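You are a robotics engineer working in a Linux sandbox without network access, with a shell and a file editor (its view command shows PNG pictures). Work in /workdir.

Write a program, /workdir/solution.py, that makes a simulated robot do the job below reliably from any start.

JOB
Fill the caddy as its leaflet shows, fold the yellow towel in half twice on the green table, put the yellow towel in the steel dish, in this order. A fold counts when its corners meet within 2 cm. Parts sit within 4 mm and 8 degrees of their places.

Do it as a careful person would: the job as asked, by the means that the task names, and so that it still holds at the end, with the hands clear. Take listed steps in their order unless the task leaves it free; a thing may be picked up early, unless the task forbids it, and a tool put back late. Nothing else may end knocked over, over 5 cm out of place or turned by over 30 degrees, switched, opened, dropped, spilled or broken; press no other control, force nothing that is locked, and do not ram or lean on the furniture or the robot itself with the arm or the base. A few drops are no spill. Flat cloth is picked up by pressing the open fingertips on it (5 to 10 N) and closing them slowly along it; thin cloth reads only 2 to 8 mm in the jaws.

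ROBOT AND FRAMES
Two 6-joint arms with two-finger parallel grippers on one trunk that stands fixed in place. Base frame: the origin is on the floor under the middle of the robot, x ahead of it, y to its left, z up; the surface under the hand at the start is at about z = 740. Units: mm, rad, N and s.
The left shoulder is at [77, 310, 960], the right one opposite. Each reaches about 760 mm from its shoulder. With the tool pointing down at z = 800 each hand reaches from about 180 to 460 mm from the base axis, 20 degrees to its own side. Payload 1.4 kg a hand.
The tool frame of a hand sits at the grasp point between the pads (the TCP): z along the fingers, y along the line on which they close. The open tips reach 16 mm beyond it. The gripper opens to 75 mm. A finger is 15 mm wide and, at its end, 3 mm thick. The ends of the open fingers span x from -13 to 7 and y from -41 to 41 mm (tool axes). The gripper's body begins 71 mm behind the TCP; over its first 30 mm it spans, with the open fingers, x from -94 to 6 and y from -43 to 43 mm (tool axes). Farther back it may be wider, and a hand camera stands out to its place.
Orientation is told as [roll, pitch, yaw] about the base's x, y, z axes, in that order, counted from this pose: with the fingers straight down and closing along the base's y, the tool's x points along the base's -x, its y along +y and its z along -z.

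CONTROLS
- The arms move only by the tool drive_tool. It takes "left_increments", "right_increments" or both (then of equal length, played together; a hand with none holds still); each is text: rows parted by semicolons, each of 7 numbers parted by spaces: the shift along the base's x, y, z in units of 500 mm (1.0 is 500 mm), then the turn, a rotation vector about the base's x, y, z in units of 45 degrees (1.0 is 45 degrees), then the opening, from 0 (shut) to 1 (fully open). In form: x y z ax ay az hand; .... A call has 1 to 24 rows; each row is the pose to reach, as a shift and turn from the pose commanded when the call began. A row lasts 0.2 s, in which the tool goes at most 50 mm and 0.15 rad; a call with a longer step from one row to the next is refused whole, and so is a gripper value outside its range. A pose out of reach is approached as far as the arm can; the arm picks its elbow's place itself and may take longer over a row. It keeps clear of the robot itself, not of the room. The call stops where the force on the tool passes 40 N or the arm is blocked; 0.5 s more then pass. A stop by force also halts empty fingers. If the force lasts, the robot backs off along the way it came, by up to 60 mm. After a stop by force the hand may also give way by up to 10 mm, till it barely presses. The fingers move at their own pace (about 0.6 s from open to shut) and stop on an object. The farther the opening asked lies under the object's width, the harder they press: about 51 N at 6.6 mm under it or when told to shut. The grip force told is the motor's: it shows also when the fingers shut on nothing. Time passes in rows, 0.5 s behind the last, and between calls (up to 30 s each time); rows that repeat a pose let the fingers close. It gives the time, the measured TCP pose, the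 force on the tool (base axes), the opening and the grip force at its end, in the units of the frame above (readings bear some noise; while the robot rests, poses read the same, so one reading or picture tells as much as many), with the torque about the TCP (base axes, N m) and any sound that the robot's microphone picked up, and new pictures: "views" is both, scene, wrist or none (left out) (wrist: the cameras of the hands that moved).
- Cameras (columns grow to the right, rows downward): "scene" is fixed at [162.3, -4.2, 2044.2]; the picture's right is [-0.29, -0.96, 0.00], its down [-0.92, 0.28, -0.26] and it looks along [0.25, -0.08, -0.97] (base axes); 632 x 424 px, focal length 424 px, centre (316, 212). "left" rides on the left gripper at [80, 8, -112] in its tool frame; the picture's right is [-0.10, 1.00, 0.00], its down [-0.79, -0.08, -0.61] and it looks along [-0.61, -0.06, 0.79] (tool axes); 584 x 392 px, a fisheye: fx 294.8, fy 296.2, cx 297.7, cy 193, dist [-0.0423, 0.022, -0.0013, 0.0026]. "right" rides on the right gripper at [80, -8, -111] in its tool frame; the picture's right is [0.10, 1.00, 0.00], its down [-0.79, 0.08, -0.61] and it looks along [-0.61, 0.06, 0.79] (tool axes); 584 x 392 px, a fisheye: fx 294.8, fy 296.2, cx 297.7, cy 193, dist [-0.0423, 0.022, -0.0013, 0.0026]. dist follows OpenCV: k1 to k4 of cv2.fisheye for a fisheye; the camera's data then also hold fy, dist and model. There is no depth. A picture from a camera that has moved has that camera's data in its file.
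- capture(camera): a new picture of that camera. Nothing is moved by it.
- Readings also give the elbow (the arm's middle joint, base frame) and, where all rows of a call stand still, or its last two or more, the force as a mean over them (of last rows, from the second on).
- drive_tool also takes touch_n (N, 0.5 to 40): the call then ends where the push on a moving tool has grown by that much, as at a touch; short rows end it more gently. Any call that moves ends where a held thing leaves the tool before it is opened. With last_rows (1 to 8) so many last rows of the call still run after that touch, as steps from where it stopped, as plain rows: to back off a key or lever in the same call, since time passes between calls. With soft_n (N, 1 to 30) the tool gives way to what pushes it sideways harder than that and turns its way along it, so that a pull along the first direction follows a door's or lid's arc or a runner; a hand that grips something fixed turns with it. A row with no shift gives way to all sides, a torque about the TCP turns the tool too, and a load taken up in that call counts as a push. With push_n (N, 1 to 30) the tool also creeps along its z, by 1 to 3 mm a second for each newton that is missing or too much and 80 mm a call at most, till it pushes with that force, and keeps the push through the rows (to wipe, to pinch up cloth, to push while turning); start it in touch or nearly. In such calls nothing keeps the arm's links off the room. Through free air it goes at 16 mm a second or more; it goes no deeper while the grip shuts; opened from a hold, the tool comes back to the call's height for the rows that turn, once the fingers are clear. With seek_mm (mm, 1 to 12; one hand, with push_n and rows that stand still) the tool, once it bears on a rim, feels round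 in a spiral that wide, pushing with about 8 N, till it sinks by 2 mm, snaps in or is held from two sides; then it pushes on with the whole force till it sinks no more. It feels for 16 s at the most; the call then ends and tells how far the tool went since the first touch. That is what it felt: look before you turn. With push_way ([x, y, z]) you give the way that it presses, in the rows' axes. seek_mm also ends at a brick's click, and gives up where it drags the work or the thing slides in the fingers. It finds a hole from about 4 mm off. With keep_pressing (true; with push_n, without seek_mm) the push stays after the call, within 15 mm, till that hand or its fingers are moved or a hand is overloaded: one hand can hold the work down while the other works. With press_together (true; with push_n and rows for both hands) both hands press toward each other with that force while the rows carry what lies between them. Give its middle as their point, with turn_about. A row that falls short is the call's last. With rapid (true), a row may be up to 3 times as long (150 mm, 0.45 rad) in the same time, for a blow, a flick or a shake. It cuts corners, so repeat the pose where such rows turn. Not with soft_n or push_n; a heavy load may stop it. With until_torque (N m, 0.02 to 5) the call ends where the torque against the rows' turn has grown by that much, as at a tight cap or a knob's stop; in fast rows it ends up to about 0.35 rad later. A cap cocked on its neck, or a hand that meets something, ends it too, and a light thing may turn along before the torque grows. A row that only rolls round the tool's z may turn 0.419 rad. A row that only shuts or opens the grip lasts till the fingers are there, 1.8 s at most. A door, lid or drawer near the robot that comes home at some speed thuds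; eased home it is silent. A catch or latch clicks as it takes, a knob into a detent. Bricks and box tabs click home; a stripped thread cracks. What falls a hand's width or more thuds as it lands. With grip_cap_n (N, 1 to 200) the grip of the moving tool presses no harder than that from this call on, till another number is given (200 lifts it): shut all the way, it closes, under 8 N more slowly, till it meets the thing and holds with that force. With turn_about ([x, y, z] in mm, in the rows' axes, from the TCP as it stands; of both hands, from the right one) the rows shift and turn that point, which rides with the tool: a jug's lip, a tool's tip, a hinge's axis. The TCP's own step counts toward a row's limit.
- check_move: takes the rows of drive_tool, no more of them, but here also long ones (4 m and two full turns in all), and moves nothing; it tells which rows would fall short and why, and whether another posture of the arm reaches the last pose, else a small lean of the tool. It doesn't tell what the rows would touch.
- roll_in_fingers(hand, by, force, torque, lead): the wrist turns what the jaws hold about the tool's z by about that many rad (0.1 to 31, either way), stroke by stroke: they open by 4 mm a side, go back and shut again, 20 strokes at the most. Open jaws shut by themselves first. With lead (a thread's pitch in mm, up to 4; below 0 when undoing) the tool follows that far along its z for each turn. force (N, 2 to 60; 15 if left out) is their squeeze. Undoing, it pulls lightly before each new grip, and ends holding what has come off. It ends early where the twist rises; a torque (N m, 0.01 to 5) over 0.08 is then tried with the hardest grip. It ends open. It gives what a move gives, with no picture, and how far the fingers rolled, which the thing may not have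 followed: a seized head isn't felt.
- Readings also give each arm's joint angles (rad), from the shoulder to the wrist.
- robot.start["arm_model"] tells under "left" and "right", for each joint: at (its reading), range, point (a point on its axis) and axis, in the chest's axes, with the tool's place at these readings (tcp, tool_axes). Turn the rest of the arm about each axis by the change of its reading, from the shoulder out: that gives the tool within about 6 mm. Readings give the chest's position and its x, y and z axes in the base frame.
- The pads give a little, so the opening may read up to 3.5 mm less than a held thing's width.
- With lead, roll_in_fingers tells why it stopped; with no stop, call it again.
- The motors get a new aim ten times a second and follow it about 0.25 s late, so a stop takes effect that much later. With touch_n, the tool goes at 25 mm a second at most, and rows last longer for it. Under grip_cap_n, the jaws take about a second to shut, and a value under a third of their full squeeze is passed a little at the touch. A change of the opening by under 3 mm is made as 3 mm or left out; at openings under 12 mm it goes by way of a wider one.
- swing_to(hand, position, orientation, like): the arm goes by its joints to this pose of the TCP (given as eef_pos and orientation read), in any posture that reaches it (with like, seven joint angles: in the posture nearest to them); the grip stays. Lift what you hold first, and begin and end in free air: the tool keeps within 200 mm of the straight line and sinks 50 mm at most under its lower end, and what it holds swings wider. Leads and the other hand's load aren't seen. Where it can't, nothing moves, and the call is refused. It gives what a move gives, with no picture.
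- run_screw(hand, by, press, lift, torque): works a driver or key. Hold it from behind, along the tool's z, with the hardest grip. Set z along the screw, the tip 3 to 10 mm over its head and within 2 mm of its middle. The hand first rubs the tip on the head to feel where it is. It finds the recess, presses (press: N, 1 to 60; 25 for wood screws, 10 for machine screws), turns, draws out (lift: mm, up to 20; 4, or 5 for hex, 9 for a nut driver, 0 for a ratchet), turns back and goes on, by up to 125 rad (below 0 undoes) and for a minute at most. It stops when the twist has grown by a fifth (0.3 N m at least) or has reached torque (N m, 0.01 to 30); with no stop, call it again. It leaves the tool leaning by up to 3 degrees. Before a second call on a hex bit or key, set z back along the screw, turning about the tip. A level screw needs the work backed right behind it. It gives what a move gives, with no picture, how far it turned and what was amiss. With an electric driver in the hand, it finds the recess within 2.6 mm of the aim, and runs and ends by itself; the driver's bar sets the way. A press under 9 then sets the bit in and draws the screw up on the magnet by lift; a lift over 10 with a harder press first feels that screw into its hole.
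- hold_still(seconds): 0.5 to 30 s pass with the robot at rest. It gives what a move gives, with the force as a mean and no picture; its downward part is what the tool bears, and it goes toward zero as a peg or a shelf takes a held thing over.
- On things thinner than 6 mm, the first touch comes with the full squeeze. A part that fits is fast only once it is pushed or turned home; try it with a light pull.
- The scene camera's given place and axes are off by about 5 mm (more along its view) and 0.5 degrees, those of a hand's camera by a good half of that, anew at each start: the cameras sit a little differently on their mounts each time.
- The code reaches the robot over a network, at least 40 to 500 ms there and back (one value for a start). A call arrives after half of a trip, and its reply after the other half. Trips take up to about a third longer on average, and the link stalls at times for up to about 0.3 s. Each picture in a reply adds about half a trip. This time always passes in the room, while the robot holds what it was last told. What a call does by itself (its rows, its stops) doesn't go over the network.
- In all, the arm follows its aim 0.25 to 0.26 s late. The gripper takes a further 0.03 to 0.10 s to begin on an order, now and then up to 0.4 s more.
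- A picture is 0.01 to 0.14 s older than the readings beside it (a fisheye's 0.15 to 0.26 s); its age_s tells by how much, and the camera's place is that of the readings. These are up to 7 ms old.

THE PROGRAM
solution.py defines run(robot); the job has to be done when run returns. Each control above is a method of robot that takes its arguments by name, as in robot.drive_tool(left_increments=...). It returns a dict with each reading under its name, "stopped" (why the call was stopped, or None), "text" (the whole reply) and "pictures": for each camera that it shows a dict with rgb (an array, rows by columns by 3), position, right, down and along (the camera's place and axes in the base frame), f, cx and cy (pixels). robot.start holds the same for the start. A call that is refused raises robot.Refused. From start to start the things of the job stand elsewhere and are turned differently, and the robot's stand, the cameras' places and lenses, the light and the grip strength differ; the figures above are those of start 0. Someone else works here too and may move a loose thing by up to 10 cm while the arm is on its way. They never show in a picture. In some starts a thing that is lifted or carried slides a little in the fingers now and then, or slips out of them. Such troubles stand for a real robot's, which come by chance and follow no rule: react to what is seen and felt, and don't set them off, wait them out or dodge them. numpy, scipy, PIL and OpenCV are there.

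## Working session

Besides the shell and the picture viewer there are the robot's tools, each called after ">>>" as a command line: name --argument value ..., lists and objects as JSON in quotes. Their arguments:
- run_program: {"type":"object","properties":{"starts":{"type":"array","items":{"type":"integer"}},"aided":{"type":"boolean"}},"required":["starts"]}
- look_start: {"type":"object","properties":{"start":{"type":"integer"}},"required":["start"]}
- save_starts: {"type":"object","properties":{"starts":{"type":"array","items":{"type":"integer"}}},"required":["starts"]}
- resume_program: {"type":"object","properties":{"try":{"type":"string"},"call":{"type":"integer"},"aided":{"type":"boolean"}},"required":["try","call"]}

Start 0 reads:
t: 0.0
left_eef_pos: [268.2, 456.1, 958.9]
left_orientation: [0.014, 0.002, 0.004]
left_wrist_force: [-0.6, 0.0, -0.4]
left_ft_torque: [0.04, 0.01, 0.01]
left_grip_width: 75.1
left_finger_force: 0.0
left_joint angles: [-0.548, 0.093, 0.0, 1.813, 1.23, 1.583, -0.545]
left_elbow: [98.0, 323.1, 1223.0]
right_eef_pos: [311.2, -118.4, 960.0]
right_orientation: [0.001, 0.007, 0.002]
right_wrist_force: [-0.1, -0.2, 1.0]
right_ft_torque: [-0.01, 0.01, 0.01]
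right_grip_width: 75.1
right_finger_force: 0.0
right_joint angles: [0.55, 0.291, 0.0, 1.569, 1.285, 1.567, 0.548]
right_elbow: [141.9, -249.8, 1213.1]
chest position: [0.1, 0.1, 960.0]
chest axes: [[1.0, 0.0, 0.0], [0.0, 1.0, 0.0], [0.0, 0.0, 1.0]]
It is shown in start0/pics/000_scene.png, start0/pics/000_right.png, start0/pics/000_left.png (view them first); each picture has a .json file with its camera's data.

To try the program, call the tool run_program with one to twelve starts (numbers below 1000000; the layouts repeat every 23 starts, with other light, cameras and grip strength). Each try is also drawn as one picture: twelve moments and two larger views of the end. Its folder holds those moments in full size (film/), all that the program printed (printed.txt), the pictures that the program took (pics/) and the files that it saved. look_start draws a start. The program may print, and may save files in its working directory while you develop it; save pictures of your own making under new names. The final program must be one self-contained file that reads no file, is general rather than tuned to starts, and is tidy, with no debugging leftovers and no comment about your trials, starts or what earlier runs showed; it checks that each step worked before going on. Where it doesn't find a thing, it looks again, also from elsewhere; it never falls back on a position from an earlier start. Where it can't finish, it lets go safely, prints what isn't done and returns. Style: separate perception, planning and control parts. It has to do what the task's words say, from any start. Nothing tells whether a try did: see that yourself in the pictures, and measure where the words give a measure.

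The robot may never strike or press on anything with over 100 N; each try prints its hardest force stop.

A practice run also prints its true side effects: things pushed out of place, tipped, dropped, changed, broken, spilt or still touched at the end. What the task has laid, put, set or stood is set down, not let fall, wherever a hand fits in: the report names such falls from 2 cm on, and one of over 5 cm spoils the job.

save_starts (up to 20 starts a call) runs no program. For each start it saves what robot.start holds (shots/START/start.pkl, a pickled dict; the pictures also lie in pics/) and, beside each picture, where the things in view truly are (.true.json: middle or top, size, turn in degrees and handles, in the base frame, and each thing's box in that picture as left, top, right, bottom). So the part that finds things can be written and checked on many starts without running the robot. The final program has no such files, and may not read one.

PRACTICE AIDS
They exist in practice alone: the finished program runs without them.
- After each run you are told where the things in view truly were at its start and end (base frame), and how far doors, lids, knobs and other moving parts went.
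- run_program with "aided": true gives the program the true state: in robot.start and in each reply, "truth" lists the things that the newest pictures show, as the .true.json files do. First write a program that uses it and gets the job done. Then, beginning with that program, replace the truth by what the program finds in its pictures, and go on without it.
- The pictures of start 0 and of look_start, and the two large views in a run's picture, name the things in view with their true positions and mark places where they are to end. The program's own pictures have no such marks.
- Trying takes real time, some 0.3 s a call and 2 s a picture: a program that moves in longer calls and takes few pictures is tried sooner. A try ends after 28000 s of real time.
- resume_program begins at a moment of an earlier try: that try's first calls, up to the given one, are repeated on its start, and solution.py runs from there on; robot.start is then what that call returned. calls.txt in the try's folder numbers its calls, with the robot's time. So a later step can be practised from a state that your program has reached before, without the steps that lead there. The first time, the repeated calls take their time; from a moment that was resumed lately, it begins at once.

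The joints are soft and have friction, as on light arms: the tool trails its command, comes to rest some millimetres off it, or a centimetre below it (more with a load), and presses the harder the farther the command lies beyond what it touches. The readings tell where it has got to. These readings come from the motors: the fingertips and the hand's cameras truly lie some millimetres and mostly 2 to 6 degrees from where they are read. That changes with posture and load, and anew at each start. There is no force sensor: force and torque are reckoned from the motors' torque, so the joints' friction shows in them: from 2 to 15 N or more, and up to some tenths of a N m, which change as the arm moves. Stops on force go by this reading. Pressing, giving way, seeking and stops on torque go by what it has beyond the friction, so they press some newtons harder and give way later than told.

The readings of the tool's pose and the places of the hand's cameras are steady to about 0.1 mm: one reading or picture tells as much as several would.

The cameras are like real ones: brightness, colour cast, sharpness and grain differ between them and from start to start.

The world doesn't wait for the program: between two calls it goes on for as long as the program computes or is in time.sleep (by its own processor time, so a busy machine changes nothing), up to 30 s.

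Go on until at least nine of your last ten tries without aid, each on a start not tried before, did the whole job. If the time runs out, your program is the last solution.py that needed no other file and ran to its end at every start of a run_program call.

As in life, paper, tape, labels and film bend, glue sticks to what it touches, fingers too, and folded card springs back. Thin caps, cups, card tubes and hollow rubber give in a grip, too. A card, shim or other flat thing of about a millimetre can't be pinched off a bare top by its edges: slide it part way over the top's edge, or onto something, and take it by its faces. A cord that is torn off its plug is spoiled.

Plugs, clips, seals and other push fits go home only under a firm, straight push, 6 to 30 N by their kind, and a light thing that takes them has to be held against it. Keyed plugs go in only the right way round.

```bash
cd /workdir; ls -laR . | head -50; nproc; free -g; python3 -V; pip list 2>/dev/null | head -80
```

```text
.:
total 16
drwxr-xr-x  4 agent agent 4096 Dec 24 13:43 .
drwxr-xr-x 22 root  root  4096 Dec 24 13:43 ..
drwxr-xr-x  2 agent agent 4096 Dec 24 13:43 pics
drwxr-xr-x  3 agent agent 4096 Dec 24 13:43 start0

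./pics:
total 8
drwxr-xr-x 2 agent agent 4096 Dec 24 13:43 .
drwxr-xr-x 4 agent agent 4096 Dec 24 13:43 ..

./start0:
total 12
drwxr-xr-x 3 agent agent 4096 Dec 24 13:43 .
drwxr-xr-x 4 agent agent 4096 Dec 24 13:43 ..
drwxr-xr-x 2 agent agent 4096 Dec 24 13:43 pics

./start0/pics:
total 1116
drwxr-xr-x 2 agent agent   4096 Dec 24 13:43 .
drwxr-xr-x 3 agent agent   4096 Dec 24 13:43 ..
-rw-r--r-- 1 agent agent    273 Jan  1  1970 000_left.json
-rw-r--r-- 1 agent agent 344225 Jan  1  1970 000_left.png
-rw-r--r-- 1 agent agent    272 Jan  1  1970 000_right.json
-rw-r--r-- 1 agent agent 339644 Jan  1  1970 000_right.png
-rw-r--r-- 1 agent agent    194 Jan  1  1970 000_scene.json
-rw-r--r-- 1 agent agent 431198 Jan  1  1970 000_scene.png
2
               total        used        free      shared  buff/cache   available
Mem:               3           0           3           0           0           3
Swap:              0           0           0
Python 3.13.15
```

View /workdir/start0/pics/000_scene.png

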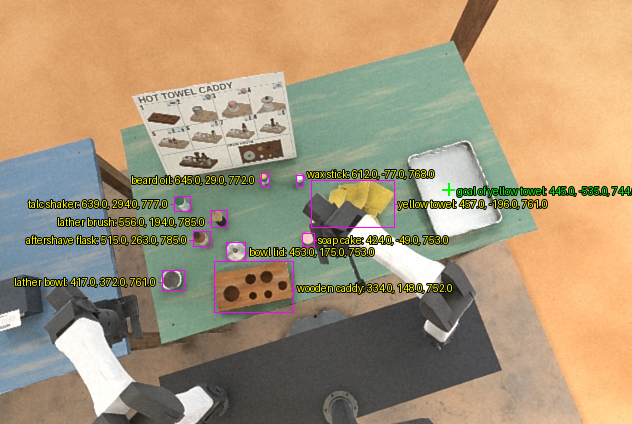

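View /workdir/start0/pics/000_right.png

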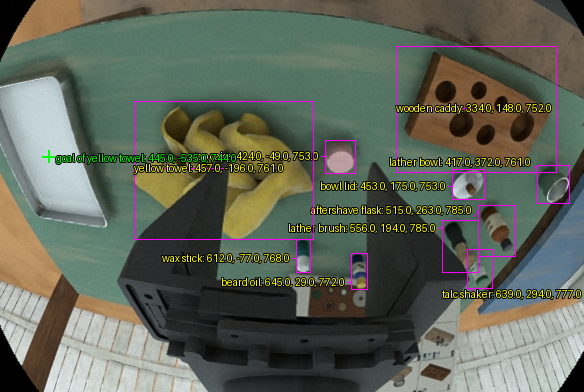

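View /workdir/start0/pics/000_left.png

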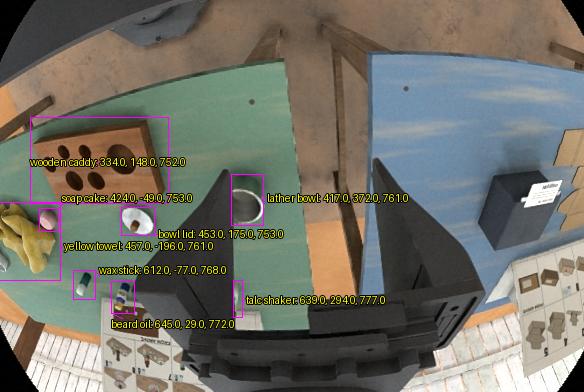

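>>> save_starts --starts '[0,1,2,3,4,5,6,7,8,9,10,11,12,13,14,15,16,17,18,19]'

```text
shots/0: start.pkl, pics/000_scene.true.json, pics/000_right.true.json, pics/000_left.true.json
shots/1: start.pkl, pics/000_scene.true.json, pics/000_right.true.json, pics/000_left.true.json
shots/2: start.pkl, pics/000_scene.true.json, pics/000_right.true.json, pics/000_left.true.json
shots/3: start.pkl, pics/000_scene.true.json, pics/000_right.true.json, pics/000_left.true.json
shots/4: start.pkl, pics/000_scene.true.json, pics/000_right.true.json, pics/000_left.true.json
shots/5: start.pkl, pics/000_scene.true.json, pics/000_right.true.json, pics/000_left.true.json
shots/6: start.pkl, pics/000_scene.true.json, pics/000_right.true.json, pics/000_left.true.json
shots/7: start.pkl, pics/000_scene.true.json, pics/000_right.true.json, pics/000_left.true.json
shots/8: start.pkl, pics/000_scene.true.json, pics/000_right.true.json, pics/000_left.true.json
shots/9: start.pkl, pics/000_scene.true.json, pics/000_right.true.json, pics/000_left.true.json
shots/10: start.pkl, pics/000_scene.true.json, pics/000_right.true.json, pics/000_left.true.json
shots/11: start.pkl, pics/000_scene.true.json, pics/000_right.true.json, pics/000_left.true.json
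shots/12: start.pkl, pics/000_scene.true.json, pics/000_right.true.json, pics/000_left.true.json
shots/13: start.pkl, pics/000_scene.true.json, pics/000_right.true.json, pics/000_left.true.json
shots/14: start.pkl, pics/000_scene.true.json, pics/000_right.true.json, pics/000_left.true.json
shots/15: start.pkl, pics/000_scene.true.json, pics/000_right.true.json, pics/000_left.true.json
shots/16: start.pkl, pics/000_scene.true.json, pics/000_right.true.json, pics/000_left.true.json
shots/17: start.pkl, pics/000_scene.true.json, pics/000_right.true.json, pics/000_left.true.json
shots/18: start.pkl, pics/000_scene.true.json, pics/000_right.true.json, pics/000_left.true.json
shots/19: start.pkl, pics/000_scene.true.json, pics/000_right.true.json, pics/000_left.true.json
```

```bash
cd /workdir; cat start0/pics/*.json; python3 -c "
import numpy, scipy, cv2, PIL
print(numpy.__version__, scipy.__version__, cv2.__version__, PIL.__version__)
import pkgutil
print([m.name for m in pkgutil.iter_modules() if not m.name.startswith('_')][:400])
"; which gcc g++ cc
```

```text
{"position": [189.0, 463.1, 1070.4], "right": [0.0936, 0.9955, 0.0141], "down": [0.7884, -0.0828, 0.6096], "along": [0.6081, -0.0459, -0.7926], "f": 294.8, "cx": 297.7, "cy": 193.0, "fy": 296.2, "dist": [-0.0423, 0.022, -0.0013, 0.0026], "model": "fisheye", "age_s": 0.189}{"position": [232.6, -125.8, 1071.4], "right": [-0.1001, 0.995, 0.0022], "down": [0.7904, 0.0782, 0.6075], "along": [0.6043, 0.0625, -0.7943], "f": 294.8, "cx": 297.7, "cy": 193.0, "fy": 296.2, "dist": [-0.0423, 0.022, -0.0013, 0.0026], "model": "fisheye", "age_s": 0.223}{"position": [162.3, -4.2, 2044.2], "right": [-0.2931, -0.9561, 0.0], "down": [-0.9235, 0.283, -0.259], "along": [0.2476, -0.0759, -0.9659], "f": 423.7, "cx": 316.0, "cy": 212.0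, "age_s": 0.128}2.3.5 1.16.1 4.12.0 12.3.0
['cv2', 'robot_link', 'abc', 'antigravity', 'argparse', 'ast', 'asyncio', 'base64', 'bdb', 'bisect', 'bz2', 'cProfile', 'calendar', 'cmd', 'code', 'codecs', 'codeop', 'collections', 'colorsys', 'compileall', 'concurrent', 'configparser', 'contextlib', 'contextvars', 'copy', 'copyreg', 'csv', 'ctypes', 'curses', 'dataclasses', 'datetime', 'dbm', 'decimal', 'difflib', 'dis', 'doctest', 'email', 'encodings', 'ensurepip', 'enum', 'filecmp', 'fileinput', 'fnmatch', 'fractions', 'ftplib', 'functools', 'genericpath', 'getopt', 'getpass', 'gettext', 'glob', 'graphlib', 'gzip', 'hashlib', 'heapq', 'hmac', 'html', 'http', 'idlelib', 'imaplib', 'importlib', 'inspect', 'io', 'ipaddress', 'json', 'keyword', 'linecache', 'locale', 'logging', 'lzma', 'mailbox', 'mimetypes', 'modulefinder', 'multiprocessing', 'netrc', 'ntpath', 'nturl2path', 'numbers', 'opcode', 'operator', 'optparse', 'os', 'pathlib', 'pdb', 'pickle', 'pickletools', 'pkgutil', 'platform', 'plistlib', 'poplib', 'posixpath', 'pprint', 'profile', 'pstats', 'pty', 'py_compile', 'pyclbr', 'pydoc', 'pydoc_data', 'queue', 'quopri', 'random', 're', 'reprlib', 'rlcompleter', 'runpy', 'sched', 'secrets', 'selectors', 'shelve', 'shlex', 'shutil', 'signal', 'site', 'smtplib', 'socket', 'socketserver', 'sqlite3', 'sre_compile', 'sre_constants', 'sre_parse', 'ssl', 'stat', 'statistics', 'string', 'stringprep', 'struct', 'subprocess', 'symtable', 'sysconfig', 'tabnanny', 'tarfile', 'tempfile', 'test', 'textwrap', 'this', 'threading', 'timeit', 'tkinter', 'token', 'tokenize', 'tomllib', 'trace', 'traceback', 'tracemalloc', 'tty', 'turtle', 'turtledemo', 'types', 'typing', 'unittest', 'urllib', 'uuid', 'venv', 'warnings', 'wave', 'weakref', 'webbrowser', 'wsgiref', 'xml', 'xmlrpc', 'zipapp',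 'zipfile', 'zipimport', 'zoneinfo', 'array', 'binascii', 'cmath', 'fcntl', 'grp', 'math', 'mmap', 'pyexpat', 'readline', 'resource', 'select', 'syslog', 'termios', 'unicodedata', 'xxlimited', 'xxlimited_35', 'xxsubtype', 'zlib', 'OpenGL', 'PIL', 'absl', 'etils', 'fsspec', 'glfw', 'importlib_resources', 'mujoco', 'numpy', 'scipy', 'typing_extensions', 'zipp']which: no gcc in (/usr/local/sbin:/usr/local/bin:/usr/sbin:/usr/bin:/sbin:/bin)
which: no g++ in (/usr/local/sbin:/usr/local/bin:/usr/sbin:/usr/bin:/sbin:/bin)
which: no cc in (/usr/local/sbin:/usr/local/bin:/usr/sbin:/usr/bin:/sbin:/bin)
```

>>> save_starts --starts '[20,21,22,23,24,25,26,27,28,29,30,31,32,33,34,35,36,37,38,39]'

```text
shots/20: start.pkl, pics/000_scene.true.json, pics/000_right.true.json, pics/000_left.true.json
shots/21: start.pkl, pics/000_scene.true.json, pics/000_right.true.json, pics/000_left.true.json
shots/22: start.pkl, pics/000_scene.true.json, pics/000_right.true.json, pics/000_left.true.json
shots/23: start.pkl, pics/000_scene.true.json, pics/000_right.true.json, pics/000_left.true.json
shots/24: start.pkl, pics/000_scene.true.json, pics/000_right.true.json, pics/000_left.true.json
shots/25: start.pkl, pics/000_scene.true.json, pics/000_right.true.json, pics/000_left.true.json
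shots/26: start.pkl, pics/000_scene.true.json, pics/000_right.true.json, pics/000_left.true.json
shots/27: start.pkl, pics/000_scene.true.json, pics/000_right.true.json, pics/000_left.true.json
shots/28: start.pkl, pics/000_scene.true.json, pics/000_right.true.json, pics/000_left.true.json
shots/29: start.pkl, pics/000_scene.true.json, pics/000_right.true.json, pics/000_left.true.json
shots/30: start.pkl, pics/000_scene.true.json, pics/000_right.true.json, pics/000_left.true.json
shots/31: start.pkl, pics/000_scene.true.json, pics/000_right.true.json, pics/000_left.true.json
shots/32: start.pkl, pics/000_scene.true.json, pics/000_right.true.json, pics/000_left.true.json
shots/33: start.pkl, pics/000_scene.true.json, pics/000_right.true.json, pics/000_left.true.json
shots/34: start.pkl, pics/000_scene.true.json, pics/000_right.true.json, pics/000_left.true.json
shots/35: start.pkl, pics/000_scene.true.json, pics/000_right.true.json, pics/000_left.true.json
shots/36: start.pkl, pics/000_scene.true.json, pics/000_right.true.json, pics/000_left.true.json
shots/37: start.pkl, pics/000_scene.true.json, pics/000_right.true.json, pics/000_left.true.json
shots/38: start.pkl, pics/000_scene.true.json, pics/000_right.true.json, pics/000_left.true.json
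shots/39: start.pkl, pics/000_scene.true.json, pics/000_right.true.json, pics/000_left.true.json
```

```bash
cd /workdir; ls -la shots/0 shots/0/pics; cat shots/0/pics/000_scene.true.json; python3 -c "
import pickle, pprint
d=pickle.load(open('shots/0/start.pkl','rb'))
for k,v in d.items():
    if k=='pictures':
        for c,p in v.items():
            print(c,{kk:(vv.shape if hasattr(vv,'shape') and kk=='rgb' else vv) for kk,vv in p.items()})
    else:
        print(k); pprint.pprint(v, width=160)
"
```

```text
shots/0:
total 2144
drwxr-xr-x  3 agent agent    4096 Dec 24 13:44 .
drwxr-xr-x 42 agent agent    4096 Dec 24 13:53 ..
drwxr-xr-x  2 agent agent    4096 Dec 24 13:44 pics
-rw-r--r--  1 agent agent 2182332 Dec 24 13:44 start.pkl

shots/0/pics:
total 1140
drwxr-xr-x 2 agent agent   4096 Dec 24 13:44 .
drwxr-xr-x 3 agent agent   4096 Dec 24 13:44 ..
-rw-r--r-- 1 agent agent    273 Jan  1  1970 000_left.json
-rw-r--r-- 1 agent agent 348894 Jan  1  1970 000_left.png
-rw-r--r-- 1 agent agent   2023 Jan  1  1970 000_left.true.json
-rw-r--r-- 1 agent agent    272 Jan  1  1970 000_right.json
-rw-r--r-- 1 agent agent 338505 Jan  1  1970 000_right.png
-rw-r--r-- 1 agent agent   2086 Jan  1  1970 000_right.true.json
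-rw-r--r-- 1 agent agent    194 Jan  1  1970 000_scene.json
-rw-r--r-- 1 agent agent 441818 Jan  1  1970 000_scene.png
-rw-r--r-- 1 agent agent   2087 Jan  1  1970 000_scene.true.json
{"time_s": 0.0, "things": [{"name": "wooden caddy", "centre": [334.0, 148.0, 752.0], "size": [220.0, 112.0, 24.0], "yaw": -96.0, "tilt": 0, "foot_top_z": [740.0, 764.0], "box": [214, 261, 293, 312]}, {"name": "lather bowl", "centre": [417.0, 372.0, 761.0], "size": [58.0, 57.0, 42.0], "yaw": -16.0, "tilt": 0, "foot_top_z": [740.0, 782.0], "box": [162, 270, 184, 290]}, {"name": "lather brush", "centre": [556.0, 194.0, 785.0], "size": [34.0, 34.0, 91.0], "yaw": 5.0, "tilt": 0, "foot_top_z": [740.0, 831.0], "box": [211, 210, 227, 227]}, {"name": "wax stick", "centre": [612.0, -77.0, 768.0], "size": [22.0, 22.0, 56.0], "yaw": -128.0, "tilt": 0, "foot_top_z": [740.0, 796.0], "box": [296, 175, 303, 186]}, {"name": "aftershave flask", "centre": [515.0, 263.0, 785.0], "size": [36.0, 36.0, 90.0], "yaw": 12.0, "tilt": 0, "foot_top_z": [740.0, 830.0], "box": [193, 231, 210, 246]}, {"name": "talc shaker", "centre": [639.0, 294.0, 777.0], "size": [28.0, 28.0, 75.0], "yaw": -107.0, "tilt": 0, "foot_top_z": [740.0, 815.0], "box": [174, 196, 190, 211]}, {"name": "beard oil", "centre": [645.0, 29.0, 772.0], "size": [23.0, 23.0, 64.0], "yaw": 129.0, "tilt": 0, "foot_top_z": [740.0, 804.0], "box": [261, 173, 269, 186]}, {"name": "soap cake", "centre": [424.0, -49.0, 753.0], "size": [37.0, 37.0, 26.0], "yaw": 31.0, "tilt": 0, "foot_top_z": [740.0, 766.0], "box": [302, 233, 314, 246]}, {"name": "bowl lid", "centre": [453.0, 175.0, 753.0], "size": [59.0, 59.0, 26.0], "yaw": -81.0, "tilt": 0, "foot_top_z": [740.0, 766.0], "box": [226, 242, 245, 261]}, {"name": "yellow towel", "centre": [457.0, -196.0, 761.0], "corners":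 [[378.0, -171.0, 743.0], [489.0, -355.0, 743.0], [562.0, -224.0, 744.0], [479.0, -77.0, 752.0]], "top_z": 802.0, "own_corners": [[446.0, -113.0, 746.0], [368.0, -255.0, 748.0], [489.0, -355.0, 743.0], [538.0, -161.0, 743.0]], "lies_open": 0.32, "box": [311, 180, 394, 227]}, {"name": "green table", "top": [610.0, -150.0, 740.0], "size": [1180.0, 700.0], "yaw": -90.0}, {"name": "steel dish", "top": [445.0, -535.0, 744.0], "size": [204.0, 274.0], "yaw": -90.0}]}stopped
None
text
('t: 0.0\n'
 'left_eef_pos: [268.2, 456.1, 958.9]\n'
 'left_orientation: [0.014, 0.002, 0.004]\n'
 'left_wrist_force: [-0.6, 0.0, -0.4]\n'
 'left_ft_torque: [0.04, 0.01, 0.01]\n'
 'left_grip_width: 75.1\n'
 'left_finger_force: 0.0\n'
 'left_joint angles: [-0.548, 0.093, 0.0, 1.813, 1.23, 1.583, -0.545]\n'
 'left_elbow: [98.0, 323.1, 1223.0]\n'
 'right_eef_pos: [311.2, -118.4, 960.0]\n'
 'right_orientation: [0.001, 0.007, 0.002]\n'
 'right_wrist_force: [-0.1, -0.2, 1.0]\n'
 'right_ft_torque: [-0.01, 0.01, 0.01]\n'
 'right_grip_width: 75.1\n'
 'right_finger_force: 0.0\n'
 'right_joint angles: [0.55, 0.291, 0.0, 1.569, 1.285, 1.567, 0.548]\n'
 'right_elbow: [141.9, -249.8, 1213.1]\n'
 'chest position: [0.1, 0.1, 960.0]\n'
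 'chest axes: [[1.0, 0.0, 0.0], [0.0, 1.0, 0.0], [0.0, 0.0, 1.0]]')
t
0.0
left_eef_pos
[268.2, 456.1, 958.9]
left_orientation
[0.014, 0.002, 0.004]
left_wrist_force
[-0.6, 0.0, -0.4]
left_ft_torque
[0.04, 0.01, 0.01]
left_grip_width
75.1
left_finger_force
0.0
left_joint angles
[-0.548, 0.093, 0.0, 1.813, 1.23, 1.583, -0.545]
left_elbow
[98.0, 323.1, 1223.0]
right_eef_pos
[311.2, -118.4, 960.0]
right_orientation
[0.001, 0.007, 0.002]
right_wrist_force
[-0.1, -0.2, 1.0]
right_ft_torque
[-0.01, 0.01, 0.01]
right_grip_width
75.1
right_finger_force
0.0
right_joint angles
[0.55, 0.291, 0.0, 1.569, 1.285, 1.567, 0.548]
right_elbow
[141.9, -249.8, 1213.1]
chest position
[0.1, 0.1, 960.0]
chest axes
[[1.0, 0.0, 0.0], [0.0, 1.0, 0.0], [0.0, 0.0, 1.0]]
scene {'position': array([ 162.3,   -4.2, 2044.2]), 'right': array([-0.2931, -0.9561,  0.    ]), 'down': array([-0.9235,  0.283 , -0.259 ]), 'along': array([ 0.2476, -0.0759, -0.9659]), 'f': 423.7, 'cx': 316.0, 'cy': 212.0, 'age_s': 0.128, 'rgb': (424, 632, 3)}
right {'position': array([ 232.6, -125.8, 1071.4]), 'right': array([-0.1001,  0.995 ,  0.0022]), 'down': array([0.7904, 0.0782, 0.6075]), 'along': array([ 0.6043,  0.0625, -0.7943]), 'f': 294.8, 'cx': 297.7, 'cy': 193.0, 'fy': 296.2, 'dist': array([-0.0423,  0.022 , -0.0013,  0.0026]), 'model': 'fisheye', 'age_s': 0.223, 'rgb': (392, 584, 3)}
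left {'position': array([ 189. ,  463.1, 1070.4]), 'right': array([0.0936, 0.9955, 0.0141]), 'down': array([ 0.7884, -0.0828,  0.6096]), 'along': array([ 0.6081, -0.0459, -0.7926]), 'f': 294.8, 'cx': 297.7, 'cy': 193.0, 'fy': 296.2, 'dist': array([-0.0423,  0.022 , -0.0013,  0.0026]), 'model': 'fisheye', 'age_s': 0.189, 'rgb': (392, 584, 3)}
arm_model
{'left': {'at': [-0.54821, 0.09268, 0.0, 1.81252, 1.23098, 1.58354, -0.54524],
          'axis': [[0.0, 0.0, -1.0],
                   [-0.5211, 0.8535, 0.0],
                   [0.0, 0.0, 0.0],
                   [-0.5211, 0.8535, 0.0],
                   [-0.5211, 0.8535, 0.0],
                   [0.8535, 0.5211, 0.0052],
                   [0.0022, -0.0136, 0.9999]],
          'point': [[60.0, 300.0, -40.9],
                    [77.1, 310.4, 0.0],
                    [77.1, 310.4, 0.0],
                    [97.9, 323.1, 262.9],
                    [312.3, 454.0, 239.1],
                    [346.3, 474.8, 165.3],
                    [312.5, 454.7, 129.8]],
          'range': [[-2.58309, 3.01942], [-1.53589, 2.05949], [0.0, 0.0], [0.03491, 3.05433], [-1.53589, 1.53589], [0.03491, 3.10669], [-2.05949, 2.05949]],
          'slides': [False, False, False, False, False, False, False],
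          'tcp': [268.2, 456.3, -1.1],
          'tool_axes': [[-1.0, -0.003, 0.0021], [-0.003, 0.9999, 0.0136], [-0.0022, 0.0136, -0.9999]]},
 'right': {'at': [0.54995, 0.29147, 0.0, 1.56975, 1.28526, 1.56643, 0.54838],
           'axis': [[0.0, 0.0, 1.0],
                    [-0.5227, 0.8525, 0.0],
                    [0.0, 0.0, 0.0],
                    [-0.5227, 0.8525, 0.0],
                    [-0.5227, 0.8525, 0.0],
                    [-0.8525, -0.5227, 0.005],
                    [-0.0065, 0.001, -1.0]],
           'point': [[60.0, -300.0, -40.9],
                     [77.0, -289.5, 0.0],
                     [77.0, -289.5, 0.0],
                     [141.7, -249.9, 252.9],
                     [356.5, -118.2, 240.2],
                     [389.9, -97.8, 166.0],
                     [356.0, -118.4, 130.9]],
           'range': [[-2.58309, 3.01942], [-1.53589, 2.05949], [0.0, 0.0], [0.03491, 3.05433], [-1.53589, 1.53589], [0.03491, 3.10669], [-2.05949, 2.05949]],
           'slides': [False, False, False, False, False, False, False],
           'tcp': [311.1, -118.3, 0.2],
           'tool_axes': [[-1.0, -0.0016, 0.0065], [-0.0016, 1.0, 0.0011], [-0.0065, 0.001, -1.0]]}}
```

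```bash
cd /workdir; mkdir -p w; cat > w/mont.py <<'E'
import sys,cv2,numpy as np
def mont(files,cols,out,scale=1.0,labels=None):
    ims=[cv2.imread(f) if isinstance(f,str) else f for f in files]
    h=max(i.shape[0] for i in ims); w=max(i.shape[1] for i in ims)
    rows=(len(ims)+cols-1)//cols
    M=np.zeros((rows*h,cols*w,3),np.uint8)
    for k,i in enumerate(ims):
        i=i.copy()
        if labels: cv2.putText(i,str(labels[k]),(5,18),0,0.55,(0,0,255),2)
        M[k//cols*h:k//cols*h+i.shape[0],k%cols*w:k%cols*w+i.shape[1]]=i
    if scale!=1: M=cv2.resize(M,None,fx=scale,fy=scale,interpolation=cv2.INTER_AREA if scale<1 else cv2.INTER_CUBIC)
    cv2.imwrite(out,M)
E
python3 -c "
import sys; sys.path.insert(0,'w')
from mont import *
mont([f'shots/{i}/pics/000_scene.png' for i in range(9)],3,'w/a.png',labels=list(range(9)))
mont([f'shots/{i}/pics/000_scene.png' for i in range(9,18)],3,'w/b.png',labels=list(range(9,18)))
mont([f'shots/{i}/pics/000_scene.png' for i in range(18,27)],3,'w/c.png',labels=list(range(18,27)))
im=cv2.imread('shots/0/pics/000_scene.png')[60:330,110:330]
cv2.imwrite('w/d.png',cv2.resize(im,None,fx=5,fy=5,interpolation=cv2.INTER_CUBIC))
"
```

```text
(no output)
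```

View /workdir/w/a.png

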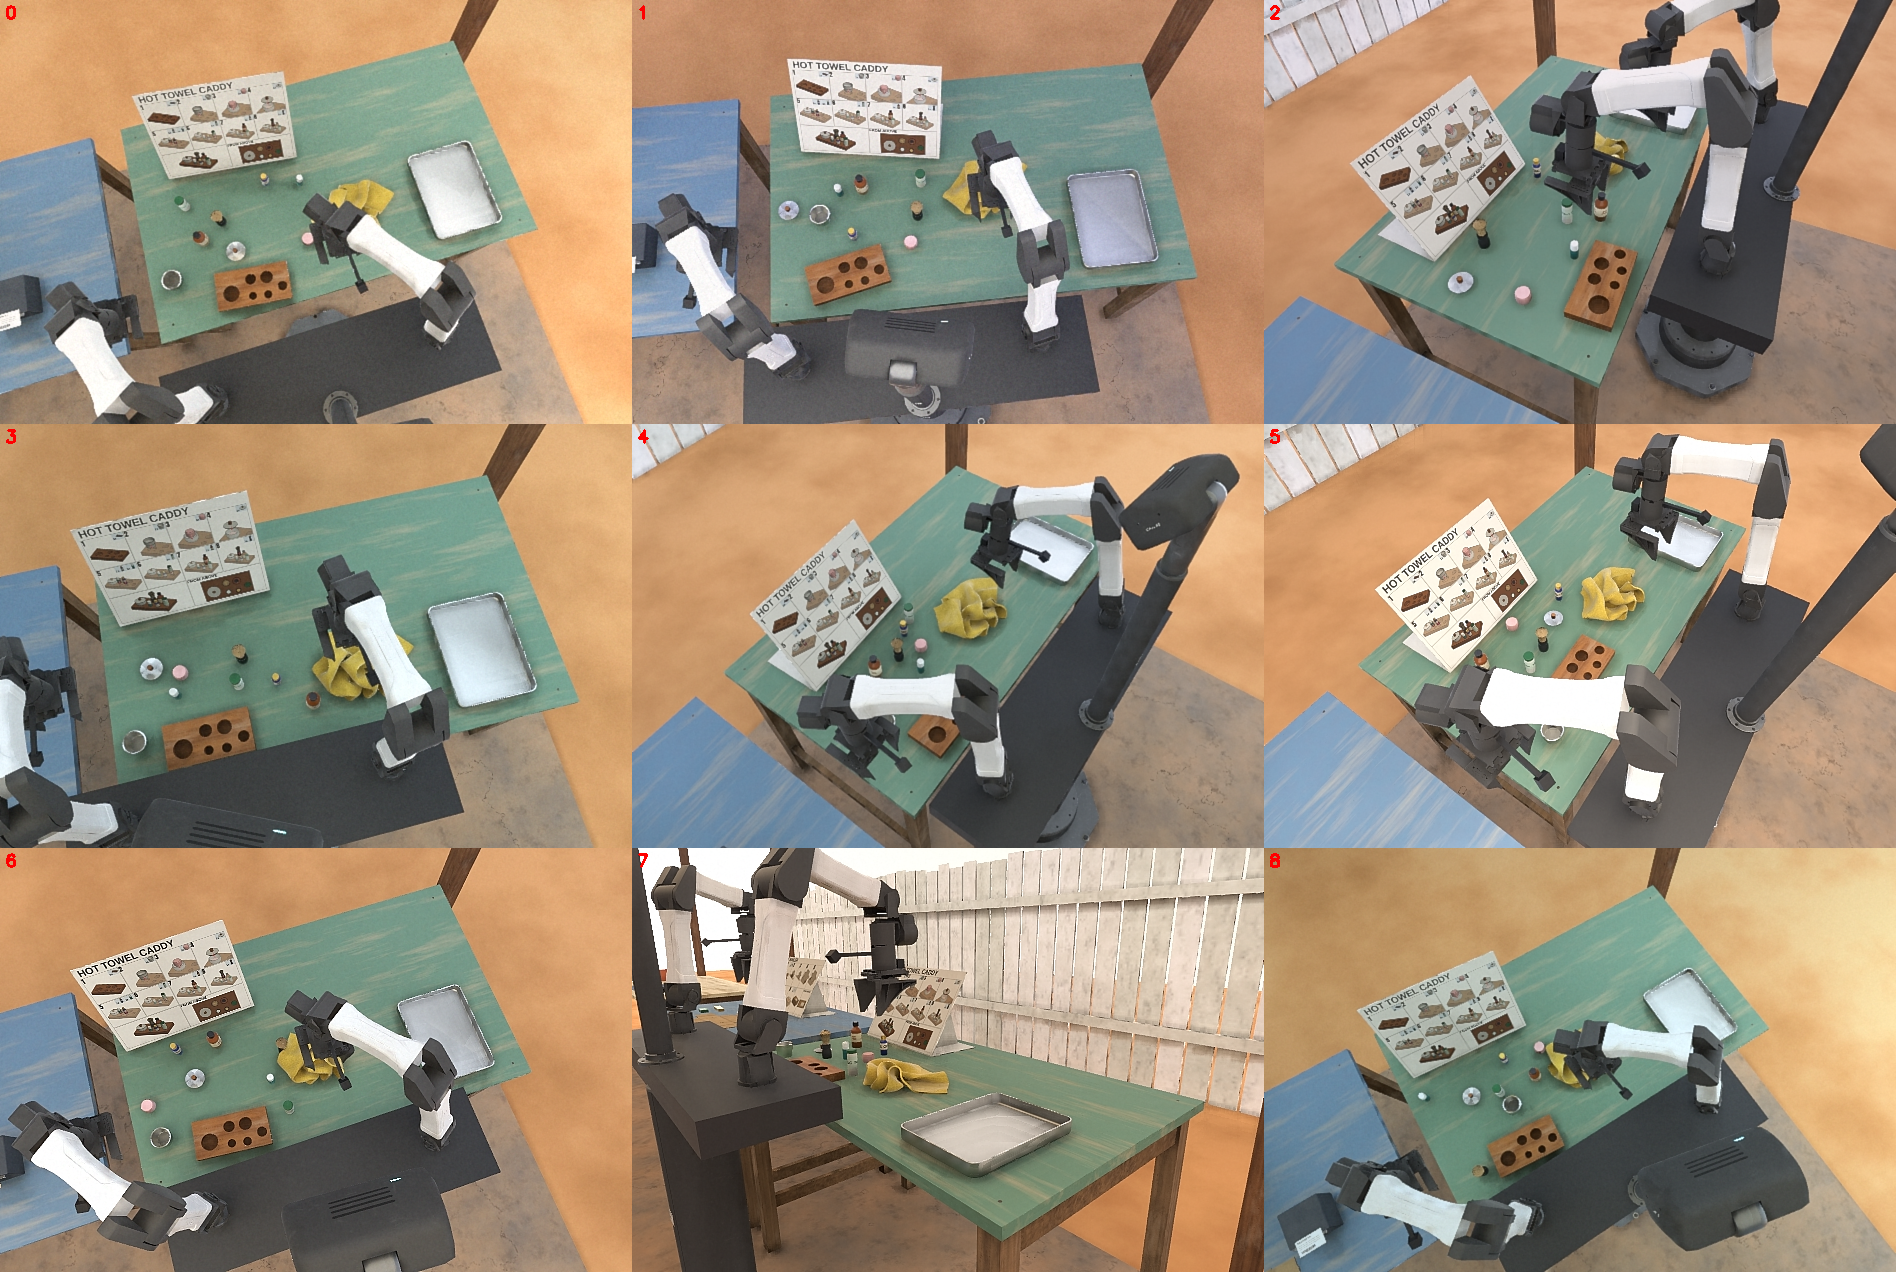

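View /workdir/w/d.png

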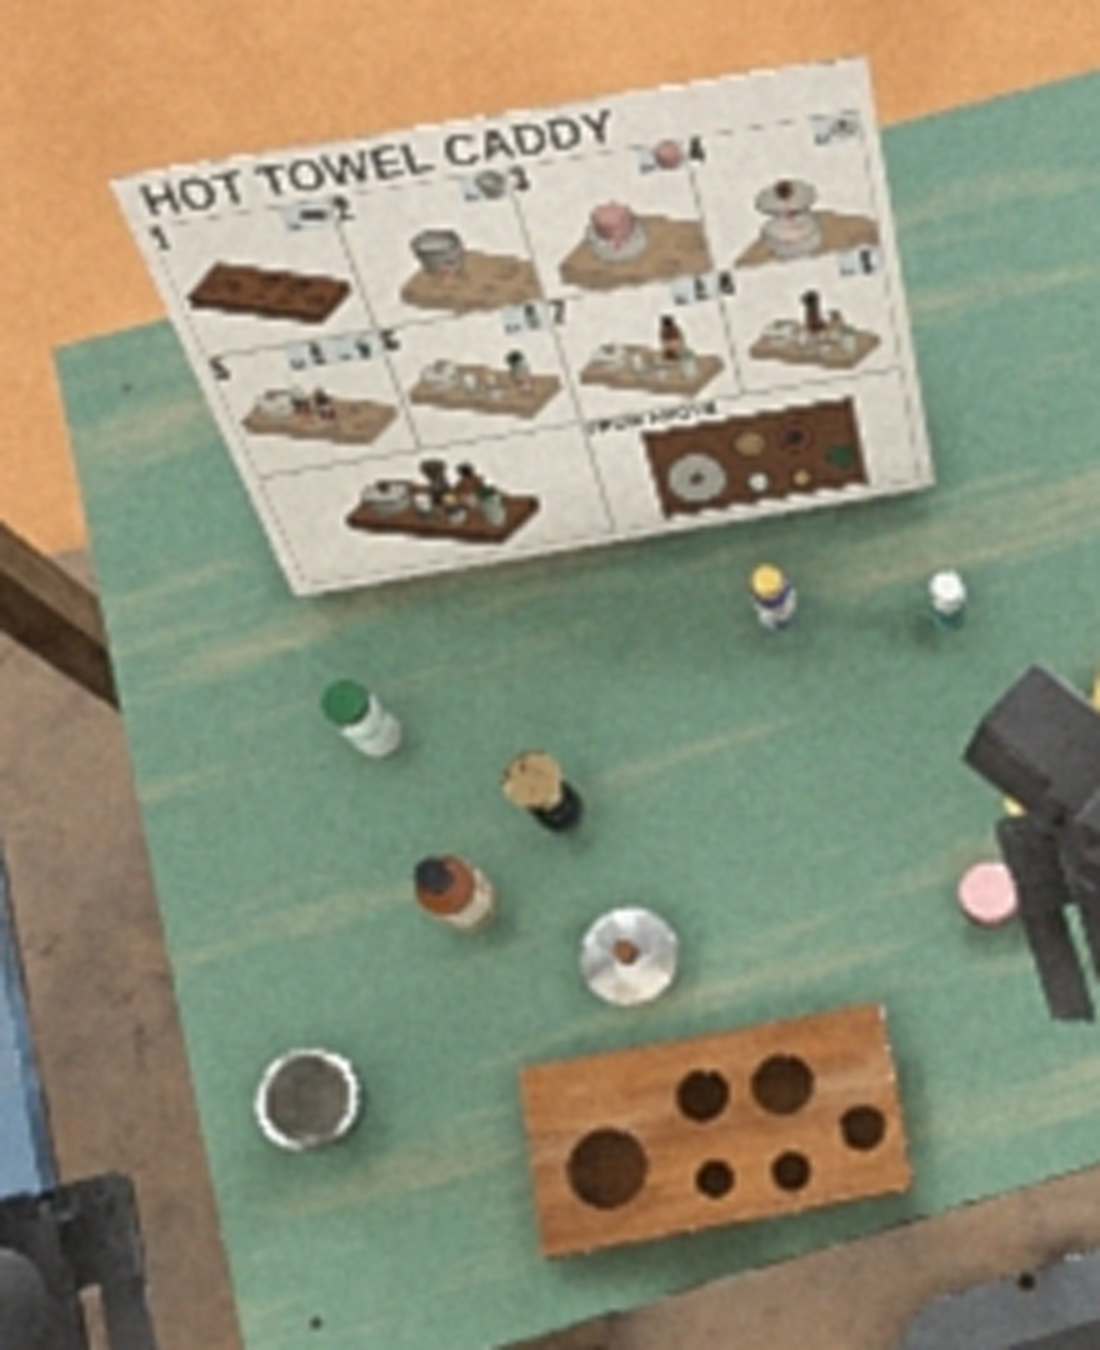

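View /workdir/w/b.png

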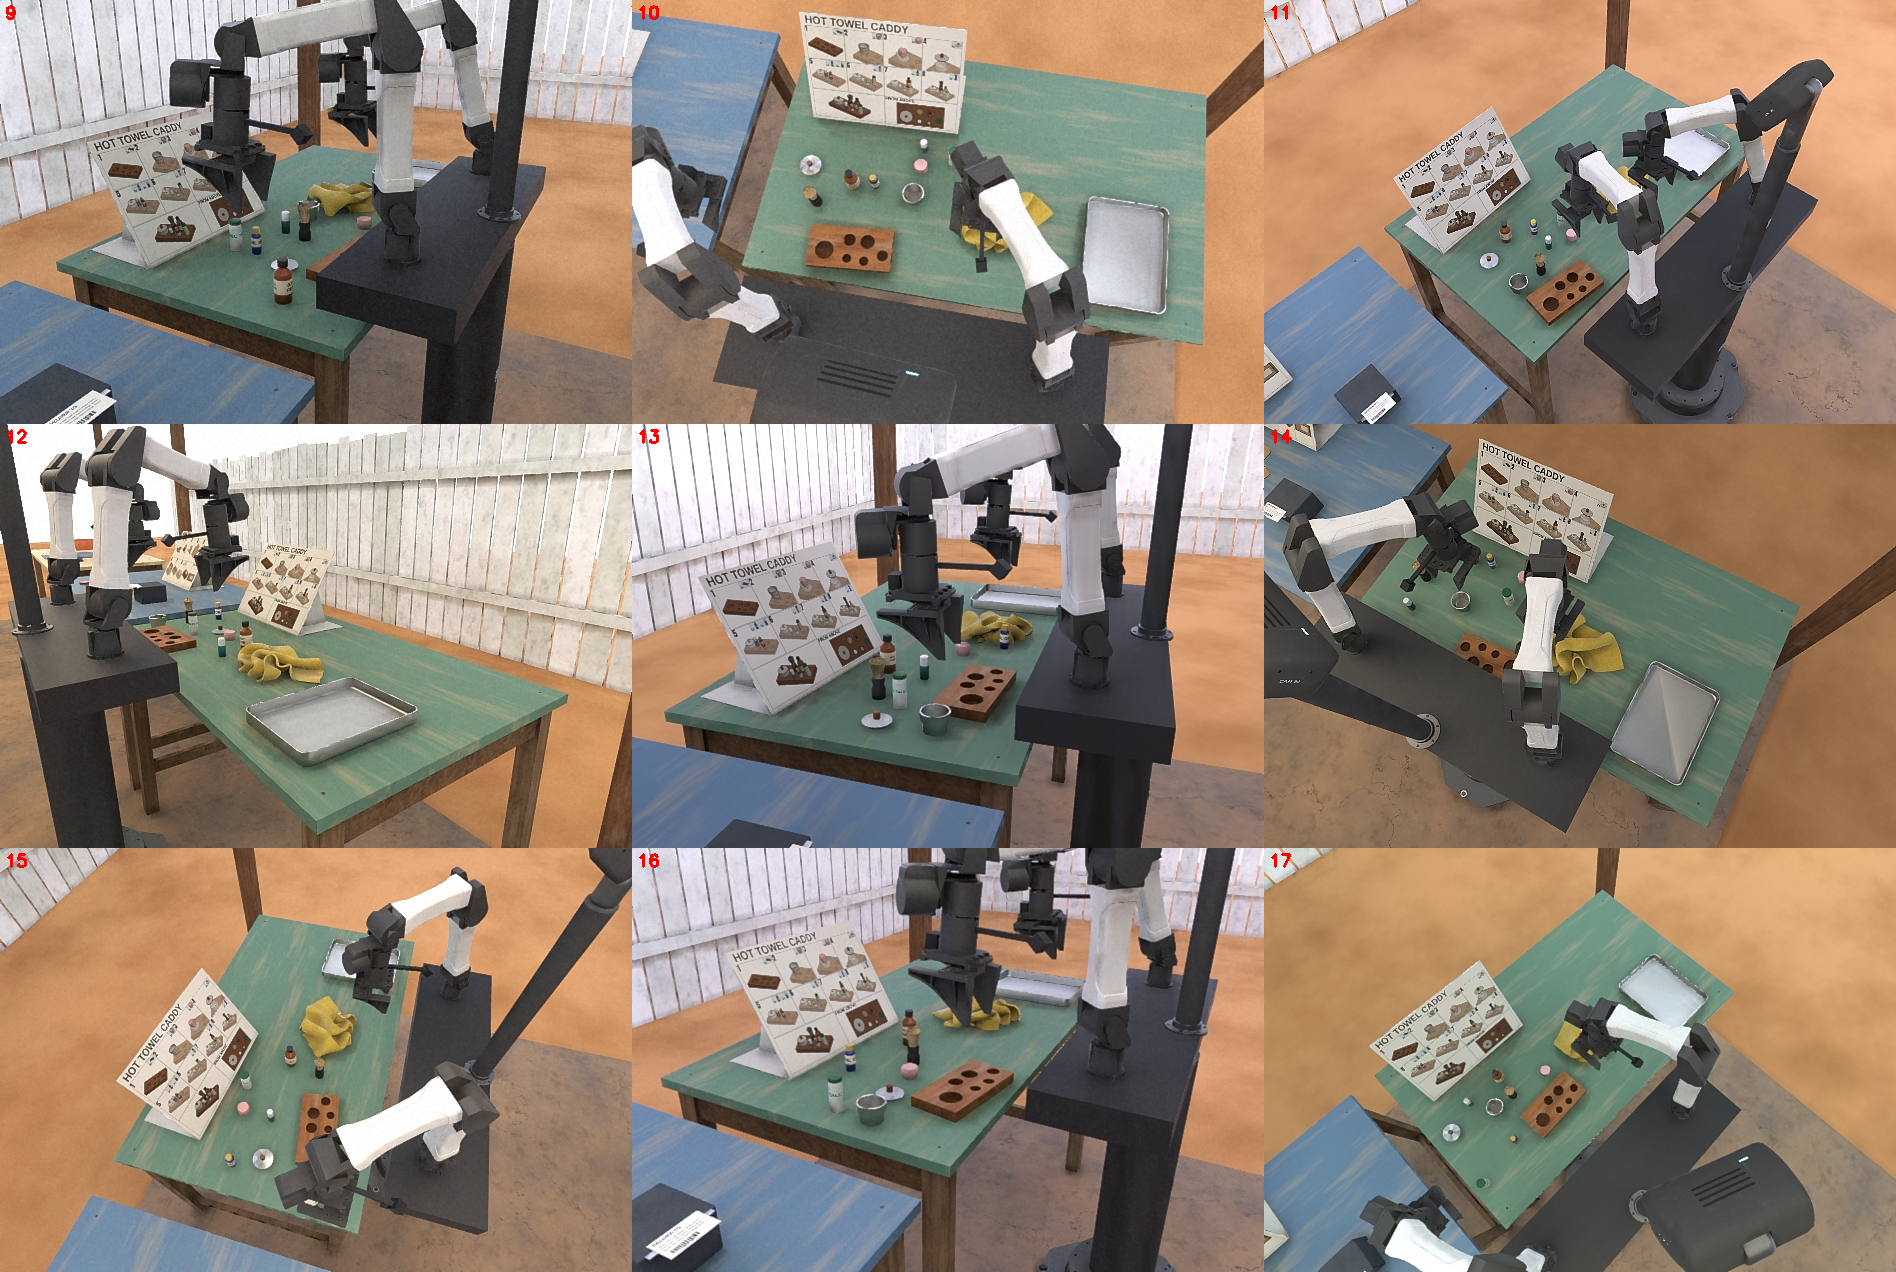

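```bash
cd /workdir; python3 - <<'E'
import json,pickle,numpy as np
for s in range(40):
    T={}
    for c in ['scene','left','right']:
        for t in json.load(open(f'shots/{s}/pics/000_{c}.true.json'))['things']: T[t['name']]=t
    d=pickle.load(open(f'shots/{s}/start.pkl','rb'))
    print(s,'cam',d['pictures']['scene']['position'].round().astype(int).tolist(),round(d['pictures']['scene']['f']),d['pictures']['scene']['rgb'].shape[:2],'L',np.round(d['left_eef_pos']).astype(int).tolist(),'R',np.round(d['right_eef_pos']).astype(int).tolist(),'tab',T['green table']['top'],T['green table']['yaw'],'cad',T['wooden caddy']['centre'],T['wooden caddy']['yaw'],'dish',T['steel dish']['top'][:2],T['steel dish']['yaw'],'tow',T['yellow towel']['centre'][:2],T['yellow towel']['lies_open'], len(T))
E
```

```text
0 cam [162, -4, 2044] 424 (424, 632) L [268, 456, 959] R [311, -118, 960] tab [610.0, -150.0, 740.0] -90.0 cad [334.0, 148.0, 752.0] -96.0 dish [445.0, -535.0] -90.0 tow [457.0, -196.0] 0.32 12Traceback (most recent call last):
  File "<stdin>", line 7, in <module>
KeyError: 'top'
```

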